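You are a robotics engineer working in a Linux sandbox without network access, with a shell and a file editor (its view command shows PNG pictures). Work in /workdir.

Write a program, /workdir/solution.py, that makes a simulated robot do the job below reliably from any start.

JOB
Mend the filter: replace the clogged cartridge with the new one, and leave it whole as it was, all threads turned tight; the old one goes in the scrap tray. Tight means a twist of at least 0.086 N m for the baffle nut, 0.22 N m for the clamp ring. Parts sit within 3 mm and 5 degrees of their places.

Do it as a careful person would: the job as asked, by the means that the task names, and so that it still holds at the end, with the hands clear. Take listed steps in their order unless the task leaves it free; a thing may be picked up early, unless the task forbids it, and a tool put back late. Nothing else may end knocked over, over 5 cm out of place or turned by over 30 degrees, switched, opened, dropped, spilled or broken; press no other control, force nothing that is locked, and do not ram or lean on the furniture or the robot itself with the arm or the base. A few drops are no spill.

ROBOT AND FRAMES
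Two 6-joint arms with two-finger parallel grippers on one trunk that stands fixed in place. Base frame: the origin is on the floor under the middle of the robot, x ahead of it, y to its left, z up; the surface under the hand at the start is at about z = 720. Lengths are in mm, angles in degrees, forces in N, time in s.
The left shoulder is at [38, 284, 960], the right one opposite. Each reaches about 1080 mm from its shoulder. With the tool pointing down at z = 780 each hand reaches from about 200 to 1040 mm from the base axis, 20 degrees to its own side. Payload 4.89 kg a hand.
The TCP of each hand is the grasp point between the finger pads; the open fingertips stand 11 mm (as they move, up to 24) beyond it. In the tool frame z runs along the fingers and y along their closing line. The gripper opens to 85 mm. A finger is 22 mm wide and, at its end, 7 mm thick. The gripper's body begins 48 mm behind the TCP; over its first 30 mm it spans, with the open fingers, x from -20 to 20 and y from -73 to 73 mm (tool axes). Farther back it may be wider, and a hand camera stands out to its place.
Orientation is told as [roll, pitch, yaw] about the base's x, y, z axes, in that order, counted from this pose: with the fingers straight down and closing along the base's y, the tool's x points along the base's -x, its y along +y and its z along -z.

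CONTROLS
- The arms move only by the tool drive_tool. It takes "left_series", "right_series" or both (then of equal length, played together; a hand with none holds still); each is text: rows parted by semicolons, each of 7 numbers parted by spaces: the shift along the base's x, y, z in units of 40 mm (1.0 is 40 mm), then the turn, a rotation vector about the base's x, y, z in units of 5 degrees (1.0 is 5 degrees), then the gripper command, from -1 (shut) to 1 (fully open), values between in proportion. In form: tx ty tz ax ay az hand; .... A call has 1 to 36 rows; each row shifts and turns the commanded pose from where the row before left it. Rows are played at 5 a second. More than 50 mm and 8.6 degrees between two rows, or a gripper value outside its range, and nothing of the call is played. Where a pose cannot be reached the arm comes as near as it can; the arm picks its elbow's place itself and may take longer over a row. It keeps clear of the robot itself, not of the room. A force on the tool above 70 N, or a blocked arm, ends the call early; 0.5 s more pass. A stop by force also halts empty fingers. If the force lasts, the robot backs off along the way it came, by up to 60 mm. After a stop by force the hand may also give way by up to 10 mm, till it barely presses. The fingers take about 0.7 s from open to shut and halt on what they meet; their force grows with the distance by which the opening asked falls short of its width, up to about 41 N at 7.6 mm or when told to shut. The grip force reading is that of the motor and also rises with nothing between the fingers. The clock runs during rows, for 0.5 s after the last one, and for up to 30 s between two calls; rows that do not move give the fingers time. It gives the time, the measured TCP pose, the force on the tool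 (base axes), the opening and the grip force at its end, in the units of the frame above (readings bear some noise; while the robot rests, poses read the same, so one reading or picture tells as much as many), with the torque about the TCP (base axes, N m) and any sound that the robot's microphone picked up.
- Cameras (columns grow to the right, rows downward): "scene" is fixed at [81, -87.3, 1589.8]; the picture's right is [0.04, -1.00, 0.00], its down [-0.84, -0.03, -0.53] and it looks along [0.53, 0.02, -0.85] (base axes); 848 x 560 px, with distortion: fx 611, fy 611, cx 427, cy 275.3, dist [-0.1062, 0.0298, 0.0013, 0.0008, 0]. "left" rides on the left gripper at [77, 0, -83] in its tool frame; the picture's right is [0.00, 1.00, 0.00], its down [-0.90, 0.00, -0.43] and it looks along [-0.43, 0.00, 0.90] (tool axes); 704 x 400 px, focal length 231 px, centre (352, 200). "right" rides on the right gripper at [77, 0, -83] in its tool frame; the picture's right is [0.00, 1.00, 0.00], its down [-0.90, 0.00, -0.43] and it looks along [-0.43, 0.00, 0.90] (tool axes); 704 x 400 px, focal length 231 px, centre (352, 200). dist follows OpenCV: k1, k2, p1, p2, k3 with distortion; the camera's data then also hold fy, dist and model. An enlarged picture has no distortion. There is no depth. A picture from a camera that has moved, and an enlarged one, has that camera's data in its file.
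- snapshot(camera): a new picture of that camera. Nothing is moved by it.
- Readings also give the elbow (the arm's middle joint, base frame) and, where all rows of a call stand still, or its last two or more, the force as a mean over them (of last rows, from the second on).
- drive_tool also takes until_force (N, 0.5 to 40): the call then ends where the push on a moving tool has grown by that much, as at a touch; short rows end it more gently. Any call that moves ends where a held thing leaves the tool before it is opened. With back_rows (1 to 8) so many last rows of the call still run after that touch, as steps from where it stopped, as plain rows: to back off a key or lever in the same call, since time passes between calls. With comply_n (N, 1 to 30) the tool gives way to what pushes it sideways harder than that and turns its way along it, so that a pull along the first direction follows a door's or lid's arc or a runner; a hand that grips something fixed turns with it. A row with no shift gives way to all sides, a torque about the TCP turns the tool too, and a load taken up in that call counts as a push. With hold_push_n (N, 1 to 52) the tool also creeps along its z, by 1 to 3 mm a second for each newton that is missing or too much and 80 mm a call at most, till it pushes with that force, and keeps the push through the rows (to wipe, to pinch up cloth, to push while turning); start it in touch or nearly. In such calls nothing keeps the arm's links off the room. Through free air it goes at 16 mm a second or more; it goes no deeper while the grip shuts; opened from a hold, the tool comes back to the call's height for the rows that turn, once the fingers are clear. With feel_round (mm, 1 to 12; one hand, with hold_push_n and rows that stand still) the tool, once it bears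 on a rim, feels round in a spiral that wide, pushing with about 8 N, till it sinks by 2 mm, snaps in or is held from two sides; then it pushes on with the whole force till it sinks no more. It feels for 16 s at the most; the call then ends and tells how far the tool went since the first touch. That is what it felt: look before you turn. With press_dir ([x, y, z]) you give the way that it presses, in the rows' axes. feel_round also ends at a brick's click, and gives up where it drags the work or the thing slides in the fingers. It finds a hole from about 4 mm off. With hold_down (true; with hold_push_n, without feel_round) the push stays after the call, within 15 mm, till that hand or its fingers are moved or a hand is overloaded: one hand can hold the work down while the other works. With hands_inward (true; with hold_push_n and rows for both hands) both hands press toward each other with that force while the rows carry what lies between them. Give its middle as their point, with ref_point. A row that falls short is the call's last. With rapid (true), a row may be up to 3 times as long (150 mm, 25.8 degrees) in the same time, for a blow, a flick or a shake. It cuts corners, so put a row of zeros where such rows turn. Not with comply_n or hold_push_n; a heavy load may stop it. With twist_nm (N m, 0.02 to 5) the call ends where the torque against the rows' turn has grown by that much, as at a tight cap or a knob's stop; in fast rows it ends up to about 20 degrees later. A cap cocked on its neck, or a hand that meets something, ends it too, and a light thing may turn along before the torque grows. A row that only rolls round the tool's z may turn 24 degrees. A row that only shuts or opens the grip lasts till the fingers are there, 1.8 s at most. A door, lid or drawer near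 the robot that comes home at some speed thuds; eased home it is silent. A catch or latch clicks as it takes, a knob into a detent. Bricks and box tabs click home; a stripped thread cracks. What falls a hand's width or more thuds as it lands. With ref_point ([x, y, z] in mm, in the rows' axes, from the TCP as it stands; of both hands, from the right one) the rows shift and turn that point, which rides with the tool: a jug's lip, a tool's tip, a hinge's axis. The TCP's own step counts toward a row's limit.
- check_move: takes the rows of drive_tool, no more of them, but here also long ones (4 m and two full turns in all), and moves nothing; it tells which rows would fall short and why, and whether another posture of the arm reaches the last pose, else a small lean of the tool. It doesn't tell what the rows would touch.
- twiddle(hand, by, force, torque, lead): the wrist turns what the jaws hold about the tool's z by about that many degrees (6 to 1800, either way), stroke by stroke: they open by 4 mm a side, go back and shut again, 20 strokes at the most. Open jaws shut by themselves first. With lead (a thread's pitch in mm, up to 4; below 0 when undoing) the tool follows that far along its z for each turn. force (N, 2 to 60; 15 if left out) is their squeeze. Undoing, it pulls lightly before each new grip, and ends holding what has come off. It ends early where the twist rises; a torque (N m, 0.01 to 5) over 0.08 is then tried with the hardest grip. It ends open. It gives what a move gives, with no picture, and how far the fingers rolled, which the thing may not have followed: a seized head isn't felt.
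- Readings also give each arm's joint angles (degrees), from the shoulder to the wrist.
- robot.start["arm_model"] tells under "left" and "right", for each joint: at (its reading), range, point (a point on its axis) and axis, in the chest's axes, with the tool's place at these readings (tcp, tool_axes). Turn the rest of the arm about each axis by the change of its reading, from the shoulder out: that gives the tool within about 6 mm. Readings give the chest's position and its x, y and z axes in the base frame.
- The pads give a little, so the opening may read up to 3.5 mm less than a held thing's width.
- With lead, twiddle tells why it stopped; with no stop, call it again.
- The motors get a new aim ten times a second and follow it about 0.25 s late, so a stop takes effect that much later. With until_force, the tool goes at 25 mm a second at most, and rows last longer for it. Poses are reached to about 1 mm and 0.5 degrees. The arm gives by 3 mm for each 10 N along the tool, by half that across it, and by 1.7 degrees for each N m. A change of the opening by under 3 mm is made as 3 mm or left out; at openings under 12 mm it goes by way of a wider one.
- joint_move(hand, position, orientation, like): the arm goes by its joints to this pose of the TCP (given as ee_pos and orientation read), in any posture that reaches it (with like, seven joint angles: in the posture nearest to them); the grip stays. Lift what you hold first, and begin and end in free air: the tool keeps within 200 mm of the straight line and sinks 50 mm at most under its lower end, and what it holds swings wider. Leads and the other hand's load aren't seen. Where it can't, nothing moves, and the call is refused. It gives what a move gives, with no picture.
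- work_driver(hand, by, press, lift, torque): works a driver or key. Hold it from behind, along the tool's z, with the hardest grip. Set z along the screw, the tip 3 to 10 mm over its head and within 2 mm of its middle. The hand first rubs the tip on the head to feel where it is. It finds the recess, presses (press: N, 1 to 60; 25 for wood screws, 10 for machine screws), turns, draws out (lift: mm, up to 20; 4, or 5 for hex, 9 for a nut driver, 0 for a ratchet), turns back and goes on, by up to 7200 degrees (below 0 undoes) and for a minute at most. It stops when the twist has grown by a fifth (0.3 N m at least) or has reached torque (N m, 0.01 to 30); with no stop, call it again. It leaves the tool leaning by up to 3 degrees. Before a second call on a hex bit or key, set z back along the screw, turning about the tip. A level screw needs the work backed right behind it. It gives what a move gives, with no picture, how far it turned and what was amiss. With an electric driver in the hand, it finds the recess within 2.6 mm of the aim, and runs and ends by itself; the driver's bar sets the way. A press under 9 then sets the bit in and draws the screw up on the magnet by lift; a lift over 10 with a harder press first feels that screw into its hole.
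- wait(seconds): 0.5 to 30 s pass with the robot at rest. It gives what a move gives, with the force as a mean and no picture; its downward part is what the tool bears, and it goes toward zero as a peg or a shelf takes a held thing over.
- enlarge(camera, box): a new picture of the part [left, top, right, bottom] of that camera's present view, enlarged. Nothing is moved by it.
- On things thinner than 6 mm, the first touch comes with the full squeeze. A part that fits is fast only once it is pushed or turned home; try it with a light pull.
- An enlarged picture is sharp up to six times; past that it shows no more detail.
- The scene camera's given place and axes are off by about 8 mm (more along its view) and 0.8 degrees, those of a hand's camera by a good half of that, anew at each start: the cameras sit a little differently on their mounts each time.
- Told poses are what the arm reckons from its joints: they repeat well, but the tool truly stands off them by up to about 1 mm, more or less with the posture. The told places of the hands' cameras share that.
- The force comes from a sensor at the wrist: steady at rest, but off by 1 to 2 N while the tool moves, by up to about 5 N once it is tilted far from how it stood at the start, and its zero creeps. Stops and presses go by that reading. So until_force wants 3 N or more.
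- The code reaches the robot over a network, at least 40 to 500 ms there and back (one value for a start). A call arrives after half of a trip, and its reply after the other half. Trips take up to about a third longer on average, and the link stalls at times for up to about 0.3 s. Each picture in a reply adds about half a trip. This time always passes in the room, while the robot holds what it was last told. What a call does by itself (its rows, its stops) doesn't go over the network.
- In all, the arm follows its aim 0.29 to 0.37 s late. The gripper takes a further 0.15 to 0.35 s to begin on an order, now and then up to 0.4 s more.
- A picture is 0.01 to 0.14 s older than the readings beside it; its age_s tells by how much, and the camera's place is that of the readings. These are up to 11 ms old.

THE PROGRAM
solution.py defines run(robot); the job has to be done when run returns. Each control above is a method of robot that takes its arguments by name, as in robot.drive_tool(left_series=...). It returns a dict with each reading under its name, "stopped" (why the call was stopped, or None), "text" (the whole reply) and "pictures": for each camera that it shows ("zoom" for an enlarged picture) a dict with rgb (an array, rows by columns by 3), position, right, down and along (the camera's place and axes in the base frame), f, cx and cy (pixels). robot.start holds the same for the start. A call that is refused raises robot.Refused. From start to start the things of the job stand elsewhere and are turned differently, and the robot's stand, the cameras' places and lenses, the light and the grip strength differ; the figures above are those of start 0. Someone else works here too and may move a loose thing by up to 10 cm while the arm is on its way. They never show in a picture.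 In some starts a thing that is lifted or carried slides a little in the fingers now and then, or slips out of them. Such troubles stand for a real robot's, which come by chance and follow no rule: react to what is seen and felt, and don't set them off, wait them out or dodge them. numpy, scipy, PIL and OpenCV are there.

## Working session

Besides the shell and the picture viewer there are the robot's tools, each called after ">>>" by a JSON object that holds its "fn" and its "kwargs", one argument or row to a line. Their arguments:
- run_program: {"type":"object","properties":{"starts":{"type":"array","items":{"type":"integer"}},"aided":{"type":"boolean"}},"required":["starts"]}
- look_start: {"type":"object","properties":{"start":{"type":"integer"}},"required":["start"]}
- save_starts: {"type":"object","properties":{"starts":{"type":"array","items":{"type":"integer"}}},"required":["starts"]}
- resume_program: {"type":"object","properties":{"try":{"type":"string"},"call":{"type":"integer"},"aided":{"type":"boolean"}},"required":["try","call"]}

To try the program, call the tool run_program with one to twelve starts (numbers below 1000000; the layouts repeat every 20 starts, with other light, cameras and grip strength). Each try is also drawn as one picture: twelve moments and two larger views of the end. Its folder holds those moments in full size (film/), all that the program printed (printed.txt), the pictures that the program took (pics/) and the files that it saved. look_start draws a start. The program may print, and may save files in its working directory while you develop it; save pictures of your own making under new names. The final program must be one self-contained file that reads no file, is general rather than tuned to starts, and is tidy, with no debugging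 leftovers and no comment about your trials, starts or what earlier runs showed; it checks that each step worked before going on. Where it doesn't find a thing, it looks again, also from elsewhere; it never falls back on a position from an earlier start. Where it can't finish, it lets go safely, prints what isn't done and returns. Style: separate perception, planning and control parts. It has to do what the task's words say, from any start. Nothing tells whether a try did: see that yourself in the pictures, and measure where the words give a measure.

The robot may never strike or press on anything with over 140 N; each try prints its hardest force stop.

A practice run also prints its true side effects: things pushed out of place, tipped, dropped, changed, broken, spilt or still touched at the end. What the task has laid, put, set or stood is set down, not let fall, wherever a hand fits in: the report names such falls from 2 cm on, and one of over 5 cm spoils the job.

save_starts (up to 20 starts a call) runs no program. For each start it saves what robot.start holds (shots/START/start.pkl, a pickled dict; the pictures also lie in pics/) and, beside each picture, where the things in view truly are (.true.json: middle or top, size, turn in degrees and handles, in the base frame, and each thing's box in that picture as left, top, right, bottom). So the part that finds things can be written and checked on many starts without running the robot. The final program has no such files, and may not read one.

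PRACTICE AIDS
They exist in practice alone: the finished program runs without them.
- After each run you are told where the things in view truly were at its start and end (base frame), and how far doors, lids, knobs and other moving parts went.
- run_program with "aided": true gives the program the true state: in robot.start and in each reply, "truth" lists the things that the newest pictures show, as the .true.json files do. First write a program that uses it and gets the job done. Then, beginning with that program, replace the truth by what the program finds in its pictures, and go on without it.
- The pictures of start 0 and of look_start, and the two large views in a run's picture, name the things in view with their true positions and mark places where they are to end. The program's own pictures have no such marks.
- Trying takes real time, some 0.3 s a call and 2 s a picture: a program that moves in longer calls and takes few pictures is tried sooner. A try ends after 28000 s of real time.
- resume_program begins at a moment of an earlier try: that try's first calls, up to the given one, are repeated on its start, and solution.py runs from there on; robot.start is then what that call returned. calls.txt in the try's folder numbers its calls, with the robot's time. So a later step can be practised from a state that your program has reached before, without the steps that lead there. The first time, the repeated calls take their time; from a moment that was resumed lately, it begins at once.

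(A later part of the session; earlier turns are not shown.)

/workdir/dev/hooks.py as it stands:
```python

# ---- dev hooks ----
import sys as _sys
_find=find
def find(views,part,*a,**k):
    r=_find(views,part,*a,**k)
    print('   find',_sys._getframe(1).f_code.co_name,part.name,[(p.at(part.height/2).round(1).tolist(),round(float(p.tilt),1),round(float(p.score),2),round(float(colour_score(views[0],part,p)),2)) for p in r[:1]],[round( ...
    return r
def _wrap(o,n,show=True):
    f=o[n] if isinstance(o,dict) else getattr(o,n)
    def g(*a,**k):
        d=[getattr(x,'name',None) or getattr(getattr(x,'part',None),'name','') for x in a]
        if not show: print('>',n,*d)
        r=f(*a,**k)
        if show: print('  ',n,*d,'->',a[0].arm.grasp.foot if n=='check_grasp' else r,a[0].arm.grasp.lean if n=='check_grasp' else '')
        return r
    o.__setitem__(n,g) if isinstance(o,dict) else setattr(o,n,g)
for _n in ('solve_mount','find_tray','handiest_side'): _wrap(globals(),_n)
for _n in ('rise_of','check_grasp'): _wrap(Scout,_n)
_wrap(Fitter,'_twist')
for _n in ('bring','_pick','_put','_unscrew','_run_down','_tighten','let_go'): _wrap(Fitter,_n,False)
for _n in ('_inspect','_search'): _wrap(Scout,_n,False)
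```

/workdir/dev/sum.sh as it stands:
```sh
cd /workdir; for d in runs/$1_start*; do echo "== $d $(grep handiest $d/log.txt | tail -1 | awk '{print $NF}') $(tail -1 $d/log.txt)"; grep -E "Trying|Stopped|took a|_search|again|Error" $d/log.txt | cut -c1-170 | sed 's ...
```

>>> {"fn": "run_program", "kwargs": {
  "starts": [40,42,43,44,46,51,53,54,56,58,59,23],
  "aided": true
}}

```text
start 40: the program ran to its end; ended at 848 s after 443 calls; force stops 0; side effects: none; picture: runs/024_start40/film.png
truly, at the start (base frame, mm): new cartridge middle [434.0, -23.0, 736.0], turned -64.0 degrees; filter bowl middle [583.0, -89.0, 804.0], turned -135.0 degrees; bowl guard middle [583.0, -89.0, 802.0], turned -135.0 degrees; baffle nut middle [583.0, -89.0, 812.0], turned -135.0 degrees; clamp ring middle [583.0, -89.0, 766.0], turned -135.0 degrees; clogged cartridge middle [583.0, -89.0, 787.0], turned -135.0 degrees; scrap tray top [707.0, -7.0, 724.0], turned -135.0 degrees; air filter leaflet middle [868.0, -243.0, 853.0], turned -122.0 degrees; panel switch middle [727.0, 213.0, 733.0], turned -140.0 degrees; dimmer knob middle [747.0, 104.0, 728.0], turned -135.0 degrees
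truly, at the end (base frame, mm): new cartridge middle [583.0, -89.0, 787.0], turned -164.0 degrees; filter bowl middle [549.0, -6.0, 760.0], turned -147.0 degrees; bowl guard middle [673.0, -168.0, 755.0], turned -135.0 degrees; baffle nut middle [583.0, -239.0, 728.0], turned -70.0 degrees; clamp ring middle [674.0, -169.0, 728.0], turned -152.0 degrees; clogged cartridge middle [706.0, -8.0, 740.0], turned -135.0 degrees; scrap tray top [707.0, -7.0, 724.0], turned -135.0 degrees; scrap tray middle [707.0, -7.0, 732.0], turned -135.0 degrees; dimmer knob middle [747.0, 104.0, 728.0], turned -135.0 degrees; dimmer module middle [808.0, 37.0, 740.0], turned -129.0 degrees; air filter leaflet middle [868.0, -243.0, 853.0], turned -122.0 degrees

start 42: the program ran to its end; ended at 859 s after 441 calls; force stops 0; side effects: none; picture: runs/024_start42/film.png
truly, at the start (base frame, mm): new cartridge middle [818.0, -86.0, 736.0], turned 50.0 degrees; filter bowl middle [725.0, 0.0, 804.0], turned -90.0 degrees; bowl guard middle [725.0, 0.0, 802.0], turned -90.0 degrees; baffle nut middle [725.0, 0.0, 812.0], turned -90.0 degrees; clamp ring middle [725.0, 0.0, 766.0], turned -90.0 degrees; clogged cartridge middle [725.0, 0.0, 787.0], turned -90.0 degrees; scrap tray top [755.0, 145.0, 724.0], turned -90.0 degrees; opal cover middle [682.0, 375.0, 727.0], turned -87.0 degrees; opal cover middle [740.0, 375.0, 727.0], turned -92.0 degrees; driver box middle [615.0, 410.0, 735.0], turned -86.0 degrees; panel switch middle [613.0, 315.0, 733.0], turned -95.0 degrees; light bar middle [798.0, 375.0, 731.0], turned -92.0 degrees; dimmer knob middle [705.0, 252.0, 728.0], turned -90.0 degrees; dimmer module middle [795.0, 248.0, 740.0], turned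 -84.0 degrees; light bar middle [850.0, 375.0, 731.0], turned -88.0 degrees; scrap tray middle [755.0, 145.0, 732.0], turned -90.0 degrees
truly, at the end (base frame, mm):

start 43: the program ran to its end; ended at 735 s after 447 calls; force stops 0; side effects: none; picture: runs/024_start43/film.png
truly, at the start (base frame, mm): new cartridge middle [689.0, -159.0, 736.0], turned -70.0 degrees; filter bowl middle [583.0, -18.0, 804.0], turned -135.0 degrees; bowl guard middle [583.0, -18.0, 802.0], turned -135.0 degrees; clamp ring middle [583.0, -18.0, 766.0], turned -135.0 degrees; clogged cartridge middle [583.0, -18.0, 787.0], turned -135.0 degrees; scrap tray top [707.0, 63.0, 724.0], turned -135.0 degrees; panel switch middle [727.0, 284.0, 733.0], turned -140.0 degrees; dimmer knob middle [747.0, 174.0, 728.0], turned -135.0 degrees; driver box middle [796.0, 350.0, 735.0], turned -131.0 degrees; opal cover middle [818.0, 278.0, 727.0], turned -132.0 degrees; opal cover middle [859.0, 237.0, 727.0], turned -137.0 degrees; dimmer module middle [808.0, 108.0, 740.0], turned -129.0 degrees; scrap tray middle [707.0, 63.0, 732.0], turned -135.0 degrees; light bar middle [900.0, 196.0, 731.0], turned -137.0 degrees; air filter leaflet middle [870.0, -184.0, 853.0], turned -131.0 degrees; light bar middle [937.0, 159.0, 731.0], turned -133.0 degrees
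truly, at the end (base frame, mm): new cartridge middle [583.0, -18.0, 787.0], turned -149.0 degrees; filter bowl middle [583.0, -168.0, 760.0], turned -135.0 degrees; bowl guard middle [503.0, 72.0, 755.0], turned -135.0 degrees; baffle nut middle [433.0, -18.0, 728.0], turned -74.0 degrees; clamp ring middle [502.0, 72.0, 728.0], turned -41.0 degrees; clogged cartridge middle [707.0, 63.0, 740.0], turned -135.0 degrees; scrap tray top [707.0, 64.0, 724.0], turned -135.0 degrees; scrap tray middle [707.0, 64.0, 732.0], turned -135.0 degrees; dimmer knob middle [747.0, 174.0, 728.0], turned -135.0 degrees; dimmer module middle [808.0, 108.0, 740.0], turned -129.0 degrees

start 44: the program ran to its end; ended at 620 s after 366 calls; force stops 0; side effects: none; picture: runs/024_start44/film.png
truly, at the start (base frame, mm): new cartridge middle [624.0, -96.0, 736.0], turned 156.0 degrees; filter bowl middle [583.0, -18.0, 804.0], turned -135.0 degrees; bowl guard middle [583.0, -18.0, 802.0], turned -135.0 degrees; clamp ring middle [583.0, -18.0, 766.0], turned -135.0 degrees; clogged cartridge middle [583.0, -18.0, 787.0], turned -135.0 degrees; scrap tray top [707.0, 63.0, 724.0], turned -135.0 degrees; air filter leaflet middle [818.0, -176.0, 853.0], turned -123.0 degrees; panel switch middle [727.0, 284.0, 733.0], turned -140.0 degrees; dimmer knob middle [747.0, 174.0, 728.0], turned -135.0 degrees
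truly, at the end (base frame, mm): new cartridge middle [583.0, -17.0, 787.0], turned 26.0 degrees; filter bowl middle [434.0, -18.0, 760.0], turned -135.0 degrees; bowl guard middle [504.0, 72.0, 755.0], turned -135.0 degrees; baffle nut middle [593.0, 132.0, 728.0], turned -15.0 degrees; clamp ring middle [504.0, 72.0, 728.0], turned 85.0 degrees; clogged cartridge middle [707.0, 64.0, 740.0], turned -135.0 degrees; scrap tray top [707.0, 63.0, 724.0], turned -135.0 degrees; scrap tray middle [707.0, 63.0, 732.0], turned -135.0 degrees; air filter leaflet middle [818.0, -176.0, 853.0], turned -123.0 degrees; dimmer knob middle [747.0, 174.0, 728.0], turned -135.0 degrees; dimmer module middle [808.0, 108.0, 740.0], turned -129.0 degrees

start 46: the program ran to its end; ended at 725 s after 465 calls; force stops 0; side effects: none; picture: runs/024_start46/film.png
truly, at the start (base frame, mm): new cartridge middle [682.0, -102.0, 736.0], turned -112.0 degrees; filter bowl middle [625.0, 0.0, 804.0], turned -90.0 degrees; bowl guard middle [625.0, 0.0, 802.0], turned -90.0 degrees; baffle nut middle [625.0, 0.0, 812.0], turned -90.0 degrees; clamp ring middle [625.0, 0.0, 766.0], turned -90.0 degrees; clogged cartridge middle [625.0, 0.0, 787.0], turned -90.0 degrees; scrap tray top [655.0, 145.0, 724.0], turned -90.0 degrees; dimmer module middle [695.0, 248.0, 740.0], turned -84.0 degrees; dimmer knob middle [605.0, 252.0, 728.0], turned -90.0 degrees; light bar middle [698.0, 375.0, 731.0], turned -92.0 degrees; opal cover middle [640.0, 375.0, 727.0], turned -92.0 degrees; light bar middle [750.0, 375.0, 731.0], turned -88.0 degrees; opal cover middle [582.0, 375.0, 727.0], turned -87.0 degrees; scrap tray middle [655.0, 145.0, 732.0], turned -90.0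 degrees; panel switch middle [513.0, 315.0, 733.0], turned -95.0 degrees; air filter leaflet middle [851.0, 69.0, 853.0], turned -91.0 degrees
truly, at the end (base frame, mm): new cartridge middle [625.0, 0.0, 787.0], turned -75.0 degrees; filter bowl middle [525.0, -111.0, 760.0], turned -92.0 degrees; bowl guard middle [506.0, 0.0, 755.0], turned -92.0 degrees; baffle nut middle [525.0, 110.0, 728.0], turned 21.0 degrees; clamp ring middle [507.0, 0.0, 728.0], turned -132.0 degrees; clogged cartridge middle [654.0, 144.0, 740.0], turned -90.0 degrees; scrap tray top [655.0, 145.0, 724.0], turned -90.0 degrees; scrap tray middle [655.0, 145.0, 732.0], turned -90.0 degrees; air filter leaflet middle [851.0, 69.0, 853.0], turned -91.0 degrees; dimmer knob middle [605.0, 252.0, 728.0], turned -90.0 degrees; dimmer module middle [695.0, 248.0, 740.0], turned -84.0 degrees; panel switch middle [513.0, 315.0, 733.0], turned -95.0 degrees

start 51: the program ran to its end; ended at 1206 s after 685 calls; force stops 0; side effects: none; picture: runs/024_start51/film.png
truly, at the start (base frame, mm): new cartridge middle [603.0, 25.0, 736.0], turned -42.0 degrees; filter bowl middle [583.0, -89.0, 804.0], turned -135.0 degrees; bowl guard middle [583.0, -89.0, 802.0], turned -135.0 degrees; clamp ring middle [583.0, -89.0, 766.0], turned -135.0 degrees; clogged cartridge middle [583.0, -89.0, 787.0], turned -135.0 degrees; scrap tray top [707.0, -7.0, 724.0], turned -135.0 degrees; panel switch middle [727.0, 213.0, 733.0], turned -140.0 degrees; dimmer knob middle [747.0, 104.0, 728.0], turned -135.0 degrees; air filter leaflet middle [786.0, -229.0, 853.0], turned -133.0 degrees; driver box middle [796.0, 279.0, 735.0], turned -131.0 degrees; opal cover middle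 [818.0, 207.0, 727.0], turned -132.0 degrees; scrap tray middle [707.0, -7.0, 732.0], turned -135.0 degrees; dimmer module middle [808.0, 37.0, 740.0], turned -129.0 degrees; opal cover middle [859.0, 166.0, 727.0], turned -137.0 degrees; light bar middle [900.0, 125.0, 731.0], turned -137.0 degrees
truly, at the end (base frame, mm): new cartridge middle [582.0, -84.0, 812.0], turned 75.0 degrees; filter bowl middle [434.0, -99.0, 760.0], turned -138.0 degrees; bowl guard middle [493.0, -9.0, 755.0], turned -136.0 degrees; baffle nut middle [683.0, -118.0, 728.0], turned -73.0 degrees; clamp ring middle [493.0, -8.0, 728.0], turned 69.0 degrees; clogged cartridge middle [707.0, -8.0, 740.0], turned -135.0 degrees; scrap tray top [707.0, -7.0, 724.0], turned -135.0 degrees; scrap tray middle [707.0, -7.0, 732.0], turned -135.0 degrees; air filter leaflet middle [786.0, -229.0, 853.0], turned -133.0 degrees; dimmer knob middle [747.0, 104.0, 728.0], turned -135.0 degrees; dimmer module middle [808.0, 37.0, 740.0], turned -129.0 degrees

start 53: the program ran to its end; ended at 849 s after 461 calls; force stops 0; side effects: none; picture: runs/024_start53/film.png
truly, at the start (base frame, mm): new cartridge middle [551.0, -8.0, 736.0], turned -83.0 degrees; filter bowl middle [583.0, -89.0, 804.0], turned -135.0 degrees; bowl guard middle [583.0, -89.0, 802.0], turned -135.0 degrees; clamp ring middle [583.0, -89.0, 766.0], turned -135.0 degrees; clogged cartridge middle [583.0, -89.0, 787.0], turned -135.0 degrees; scrap tray top [707.0, -7.0, 724.0], turned -135.0 degrees; air filter leaflet middle [873.0, -192.0, 853.0], turned -139.0 degrees; panel switch middle [727.0, 213.0, 733.0], turned -140.0 degrees; dimmer knob middle [747.0, 104.0, 728.0],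 turned -135.0 degrees; scrap tray middle [707.0, -7.0, 732.0], turned -135.0 degrees; driver box middle [796.0, 279.0, 735.0], turned -131.0 degrees
truly, at the end (base frame, mm): new cartridge middle [583.0, -88.0, 787.0], turned -76.0 degrees; filter bowl middle [664.0, -159.0, 760.0], turned -136.0 degrees; bowl guard middle [453.0, -54.0, 755.0], turned -136.0 degrees; baffle nut middle [573.0, -239.0, 728.0], turned -70.0 degrees; clamp ring middle [453.0, -54.0, 728.0], turned -37.0 degrees; clogged cartridge middle [707.0, -8.0, 740.0], turned -135.0 degrees; scrap tray top [707.0, -7.0, 724.0], turned -135.0 degrees; scrap tray middle [707.0, -7.0, 732.0], turned -135.0 degrees; dimmer knob middle [747.0, 104.0, 728.0], turned -135.0 degrees; air filter leaflet middle [873.0, -192.0, 853.0], turned -139.0 degrees; dimmer module middle [808.0, 37.0, 740.0], turned -129.0 degrees

start 54: the program ran to its end; ended at 809 s after 501 calls; force stops 0; side effects: none; picture: runs/024_start54/film.png
truly, at the start (base frame, mm): new cartridge middle [629.0, -119.0, 736.0], turned -66.0 degrees; filter bowl middle [725.0, 0.0, 804.0], turned -90.0 degrees; bowl guard middle [725.0, 0.0, 802.0], turned -90.0 degrees; clamp ring middle [725.0, 0.0, 766.0], turned -90.0 degrees; clogged cartridge middle [725.0, 0.0, 787.0], turned -90.0 degrees; scrap tray top [755.0, 145.0, 724.0], turned -90.0 degrees; panel switch middle [613.0, 315.0, 733.0], turned -95.0 degrees; driver box middle [615.0, 410.0, 735.0], turned -86.0 degrees; opal cover middle [682.0, 375.0, 727.0], turned -87.0 degrees; opal cover middle [740.0, 375.0, 727.0], turned -92.0 degrees; dimmer knob middle [705.0, 252.0, 728.0], turned -90.0 degrees; light bar middle [798.0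, 375.0, 731.0], turned -92.0 degrees; dimmer module middle [795.0, 248.0, 740.0], turned -84.0 degrees; light bar middle [850.0, 375.0, 731.0], turned -88.0 degrees; scrap tray middle [755.0, 145.0, 732.0], turned -90.0 degrees
truly, at the end (base frame, mm):

start 56: the program ran to its end; ended at 746 s after 432 calls; force stops 0; side effects: none; picture: runs/024_start56/film.png
truly, at the start (base frame, mm): new cartridge middle [667.0, -123.0, 736.0], turned -119.0 degrees; filter bowl middle [625.0, 0.0, 804.0], turned -90.0 degrees; bowl guard middle [625.0, 0.0, 802.0], turned -90.0 degrees; clamp ring middle [625.0, 0.0, 766.0], turned -90.0 degrees; clogged cartridge middle [625.0, 0.0, 787.0], turned -90.0 degrees; scrap tray top [655.0, 145.0, 724.0], turned -90.0 degrees; opal cover middle [640.0, 375.0, 727.0], turned -92.0 degrees; opal cover middle [582.0, 375.0, 727.0], turned -87.0 degrees; light bar middle [698.0, 375.0, 731.0], turned -92.0 degrees; dimmer knob middle [605.0, 252.0, 728.0], turned -90.0 degrees; panel switch middle [513.0, 315.0, 733.0], turned -95.0 degrees; dimmer module middle [695.0, 248.0, 740.0], turned -84.0 degrees; driver box middle [515.0, 410.0, 735.0], turned -86.0 degrees; light bar middle [750.0, 375.0, 731.0], turned -88.0 degrees; scrap tray middle [655.0, 145.0, 732.0], turned -90.0 degrees
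truly, at the end (base frame, mm):

start 58: the program ran to its end; ended at 798 s after 425 calls; force stops 0; side effects: none; picture: runs/024_start58/film.png
truly, at the start (base frame, mm): new cartridge middle [719.0, -99.0, 736.0], turned 85.0 degrees; filter bowl middle [625.0, 0.0, 804.0], turned -90.0 degrees; bowl guard middle [625.0, 0.0, 802.0], turned -90.0 degrees; baffle nut middle [625.0, 0.0, 812.0], turned -90.0 degrees; clamp ring middle [625.0, 0.0, 766.0], turned -90.0 degrees; clogged cartridge middle [625.0, 0.0, 787.0], turned -90.0 degrees; scrap tray top [655.0, 145.0, 724.0], turned -90.0 degrees; dimmer knob middle [605.0, 252.0, 728.0], turned -90.0 degrees; panel switch middle [513.0, 315.0, 733.0], turned -95.0 degrees; dimmer module middle [695.0, 248.0, 740.0], turned -84.0 degrees; opal cover middle [582.0, 375.0, 727.0], turned -87.0 degrees; opal cover middle [640.0, 375.0, 727.0], turned -92.0 degrees; light bar middle [698.0, 375.0, 731.0], turned -92.0 degrees; driver box middle [515.0, 410.0, 735.0], turned -86.0 degrees; scrap tray middle [655.0, 145.0, 732.0], turned -90.0 degrees; light bar middle [750.0, 375.0, 731.0], turned -88.0 degrees
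truly, at the end (base frame, mm): new cartridge middle [625.0, 0.0, 787.0], turned 44.0 degrees; filter bowl middle [736.0, 10.0, 760.0], turned -91.0 degrees; bowl guard middle [506.0, 0.0, 755.0], turned -90.0 degrees; baffle nut middle [525.0, 110.0, 728.0], turned -24.0 degrees; clamp ring middle [506.0, 1.0, 728.0], turned 4.0 degrees; clogged cartridge middle [655.0, 144.0, 740.0], turned -90.0 degrees; scrap tray top [655.0, 145.0, 724.0], turned -90.0 degrees; scrap tray middle [655.0, 145.0, 732.0], turned -90.0 degrees; dimmer knob middle [605.0, 252.0, 728.0], turned -90.0 degrees; dimmer module middle [695.0, 248.0, 740.0], turned -84.0 degrees; panel switch middle [513.0, 315.0, 733.0], turned -95.0 degrees

start 59: the program ran to its end; ended at 807 s after 426 calls; force stops 0; side effects: none; picture: runs/024_start59/film.png
truly, at the start (base frame, mm): new cartridge middle [688.0, -70.0, 736.0], turned -175.0 degrees; filter bowl middle [625.0, 50.0, 804.0], turned -90.0 degrees; bowl guard middle [625.0, 50.0, 802.0], turned -90.0 degrees; clamp ring middle [625.0, 50.0, 766.0], turned -90.0 degrees; clogged cartridge middle [625.0, 50.0, 787.0], turned -90.0 degrees; scrap tray top [655.0, 195.0, 724.0], turned -90.0 degrees; dimmer knob middle [605.0, 302.0, 728.0], turned -90.0 degrees; panel switch middle [513.0, 365.0, 733.0], turned -95.0 degrees; dimmer module middle [695.0, 298.0, 740.0], turned -84.0 degrees; scrap tray middle [655.0, 195.0, 732.0], turned -90.0 degrees; opal cover middle [582.0, 425.0, 727.0], turned -87.0 degrees; opal cover middle [640.0, 425.0, 727.0], turned -92.0 degrees; driver box middle [515.0, 460.0, 735.0], turned -86.0 degrees; light bar middle [698.0, 425.0, 731.0], turned -92.0 degrees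; light bar middle [750.0, 425.0, 731.0], turned -88.0 degrees
truly, at the end (base frame, mm):

start 23: the program ran to its end; ended at 663 s after 416 calls; force stops 0; side effects: none; picture: runs/024_start23/film.png
truly, at the start (base frame, mm): new cartridge middle [689.0, -159.0, 736.0], turned -70.0 degrees; filter bowl middle [583.0, -18.0, 804.0], turned -135.0 degrees; bowl guard middle [583.0, -18.0, 802.0], turned -135.0 degrees; baffle nut middle [583.0, -18.0, 812.0], turned -135.0 degrees; clamp ring middle [583.0, -18.0, 766.0], turned -135.0 degrees; clogged cartridge middle [583.0, -18.0, 787.0], turned -135.0 degrees; scrap tray top [707.0, 63.0, 724.0], turned -135.0 degrees; scrap tray middle [707.0, 63.0, 732.0], turned -135.0 degrees; dimmer knob middle [747.0, 174.0, 728.0], turned -135.0 degrees; panel switch middle [727.0, 284.0, 733.0], turned -140.0 degrees; dimmer module middle [808.0, 108.0, 740.0], turned -129.0 degrees; air filter leaflet middle [870.0, -184.0, 853.0], turned -131.0 degrees; opal cover middle [818.0, 278.0, 727.0], turned -132.0 degrees; driver box middle [796.0, 350.0, 735.0], turned -131.0 degrees; opal cover middle [859.0, 237.0, 727.0], turned -137.0 degrees; light bar middle [900.0, 196.0, 731.0], turned -137.0 degrees
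truly, at the end (base frame, mm): new cartridge middle [583.0, -18.0, 787.0], turned 91.0 degrees; filter bowl middle [579.0, -168.0, 760.0], turned -137.0 degrees; bowl guard middle [503.0, 73.0, 755.0], turned -136.0 degrees; baffle nut middle [433.0, -18.0, 728.0], turned -75.0 degrees; clamp ring middle [504.0, 72.0, 728.0], turned -153.0 degrees; clogged cartridge middle [707.0, 64.0, 740.0], turned -135.0 degrees; scrap tray top [707.0, 64.0, 724.0], turned -135.0 degrees; scrap tray middle [707.0, 64.0, 732.0], turned -135.0 degrees; dimmer knob middle [747.0, 174.0, 728.0], turned -135.0 degrees; dimmer module middle [808.0, 108.0, 740.0], turned -129.0 degrees
```

```bash
cd /workdir; sed -i 's/|_inspect//' dev/sum.sh; sh dev/sum.sh 024 20 | grep -v "dev drop" | cut -c1-130
```

```text
== runs/024_start23 right [416 p62 663s] cpu 52
[259 p35 447s] DROP again 0 [ 689.64 -158.85  772.72    0.08  -40.      9.22]
[326 p45 539s] DROP again 1 [666.23 -84.46 858.     0.05   0.08  -0.08]
[340 p48 556s] > _search  new cartridge 
[357 p53 584s] DROP again 2 [597.13 -41.44 858.    -0.08  -0.08  -0.  ]
== runs/024_start40 right [443 p70 848s] cpu 102
[149 p21 261s] Trying again: stopped in row 10 (right hand): the held thing left the tool; the commanded pose is now the measured 
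[161 p24 278s] > _search  bowl 
[275 p40 573s] DROP again 0 [435.38 -22.65 772.9    0.   -40.   -37.5 ]
[296 p43 609s] Trying again: stopped in row 5 (right hand): the held thing left the tool; the commanded pose is now the measured o
[305 p45 623s] > _search  new cartridge 
[362 p55 724s] DROP again 1 [429.34 -87.21 858.     0.08  -0.05  -0.15]
[378 p58 749s] DROP again 2 [570.31 -87.81 858.    -0.08   0.08   0.1 ]
[392 p61 769s] > _search  new cartridge 
== runs/024_start42 right [441 p66 858s] cpu 54
[266 p35 558s] DROP again 0 [818.11 -85.29 772.45   0.08 -40.   -59.11]
[306 p42 630s] DROP again 1 [794.54 -93.52 858.     0.     0.08   0.07]
[324 p45 662s] Trying again: the fingers did not close on the new cartridge
[330 p45 671s] Trying again: a pose is out of reach
[340 p47 685s] > _search  new cartridge 
[376 p54 751s] DROP again 2 [736.12 -14.68 858.    -0.15   0.    -0.15]
[390 p57 773s] > _search  new cartridge 
== runs/024_start43 right [447 p62 735s] cpu 51
[271 p35 478s] DROP again 0 [ 690.31 -158.7   773.22   -0.08  -40.     41.59]
[300 p39 523s] Trying again: a pose is out of reach
[313 p42 542s] DROP again 1 [638.92 -66.96 858.     0.02  -0.03   0.15]
[344 p47 593s] Trying again: the new cartridge is not in the fingers as it should be
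[366 p50 623s] DROP again 2 [590.24 -19.97 858.     0.15  -0.08   0.07]
== runs/024_start44 left [366 p51 620s] cpu 42
[285 p35 502s] DROP again 0 [624.31 -95.83 773.2    0.17 -40.    31.66]
[307 p39 535s] Trying again: the new cartridge is not in the fingers as it should be
[325 p42 563s] DROP again 1 [639.34 -74.56 858.    -0.05   0.07  -0.08]
[341 p45 586s] DROP again 2 [586.5  -20.76 858.    -0.15  -0.05  -0.15]
[355 p48 604s] > _search  new cartridge 
== runs/024_start46 left [465 p67 725s] cpu 57
[149 p19 232s] Trying again: the clamp ring had caught in its thread
[307 p40 507s] DROP again 0 [ 681.69 -101.17  772.51   -0.15  -40.    -37.87]
[356 p47 573s] DROP again 1 [691.06  -8.42 858.     0.    -0.08   0.15]
[372 p50 595s] DROP again 2 [639.5   -1.83 858.     0.08   0.08   0.02]
[386 p53 612s] > _search  new cartridge 
[430 p62 680s] Trying again: the new cartridge is not in the fingers as it should be
== runs/024_start51 right [685 p109 1206s] cpu 87
[144 p18 263s] Trying again: the clamp ring had caught in its thread
[184 p22 331s] Trying again: the clamp ring had caught in its thread
[232 p27 407s] Trying again: the clamp ring had caught in its thread
[272 p31 473s] Trying again: the clamp ring had caught in its thread
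[320 p36 549s] Trying again: the clamp ring had caught in its thread
[483 p57 868s] DROP again 0 [603.57  24.93 772.29   0.08 -40.    46.31]
[520 p61 932s] Trying again: a pose is out of reach
[533 p64 953s] DROP again 1 [588.56 -10.69 858.    -0.15  -0.1    0.07]
[547 p67 972s] > _search  new cartridge 
[564 p72 1005s] DROP again 2 [583.72 -85.66 858.    -0.08   0.08 -59.77]
[578 p75 1026s] > _search  new cartridge 
[680 p109 1196s] Stopped: the new cartridge was not found. Not done: fit the new cartridge.
== runs/024_start53 right [461 p71 848s] cpu 58
[268 p35 520s] DROP again 0 [551.83  -8.18 772.8    0.   -40.    -3.38]
[330 p45 621s] DROP again 1 [554.24 -19.6  858.     0.03   0.08  -0.  ]
[344 p48 641s] > _search  new cartridge 
[361 p53 672s] DROP again 2 [580.71 -82.52 858.     0.    -0.08 -29.92]
[375 p56 692s] > _search  new cartridge 
[387 p59 714s] Trying again: the fingers met something on the way to the new cartridge
[399 p61 738s] Trying again: the fingers met something on the way to the new cartridge
[411 p63 762s] Trying again: the fingers met something on the way to the new cartridge
== runs/024_start54 left [501 p71 809s] cpu 61
[263 p35 481s] DROP again 0 [ 628.77 -119.84  771.76    0.    -40.    -14.38]
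[344 p44 589s] Trying again: a pose is out of reach
[369 p47 620s] DROP again 1 [662.2  -68.12 858.     0.12   0.15  -0.08]
[383 p50 639s] > _search  new cartridge 
[400 p55 668s] DROP again 2 [713.26 -13.08 858.    -0.08  -0.22  -0.05]
[414 p58 686s] > _search  new cartridge 
== runs/024_start56 left [432 p66 746s] cpu 56
[264 p35 480s] DROP again 0 [ 667.24 -122.66  772.81   -0.15  -40.     34.36]
[304 p42 548s] DROP again 1 [548.94  85.86 858.    -0.2    0.08   0.15]
[318 p45 566s] > _search  new cartridge 
[331 p48 588s] Trying again: the fingers did not close on the new cartridge
[340 p50 603s] > _search  new cartridge 
[375 p57 661s] DROP again 2 [604.4   22.33 858.     0.     0.08   0.  ]
== runs/024_start58 right [425 p64 798s] cpu 50
[270 p35 541s] DROP again 0 [719.06 -98.56 772.14  -0.08 -40.   -27.09]
[311 p42 610s] DROP again 1 [676.1  -46.12 858.     0.08   0.     0.1 ]
[325 p45 630s] > _search  new cartridge 
[362 p52 697s] DROP again 2 [627.2   -2.22 858.     0.08  -0.1   -0.  ]
[376 p55 717s] > _search  new cartridge 
== runs/024_start59 left [426 p62 806s] cpu 49
[268 p35 543s] DROP again 0 [688.26 -69.25 772.71   0.07 -40.    -5.04]
[316 p43 619s] DROP again 1 [545.34 152.21 858.     0.     0.03  -0.18]
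[356 p50 691s] DROP again 2 [618.23  59.64 858.    -0.08  -0.22  -0.08]
[398 p57 764s] Trying again: stopped in row 5 (left hand): the held thing left the tool; the commanded pose is now the measured on
```

```bash
cd /workdir && ls && wc -l src/*.py && cat dev/build.sh
```

```text
dev
pics
runs
shots
solution.py
src
start0
   86 src/a_head.py
  105 src/b_parts.py
  308 src/c_see.py
  334 src/d_plan.py
  154 src/e_arm.py
  207 src/f_scout.py
  322 src/g_job.py
 1516 total
cd /workdir; if [ "$1" = final ]; then cat src/*.py > solution.py; else cat src/*.py dev/hooks.py "$@" dev/logwrap.py > solution.py; fi; python3 -c "
import ast;ast.parse(open('/workdir/solution.py').read())"; wc -l solution.py
```

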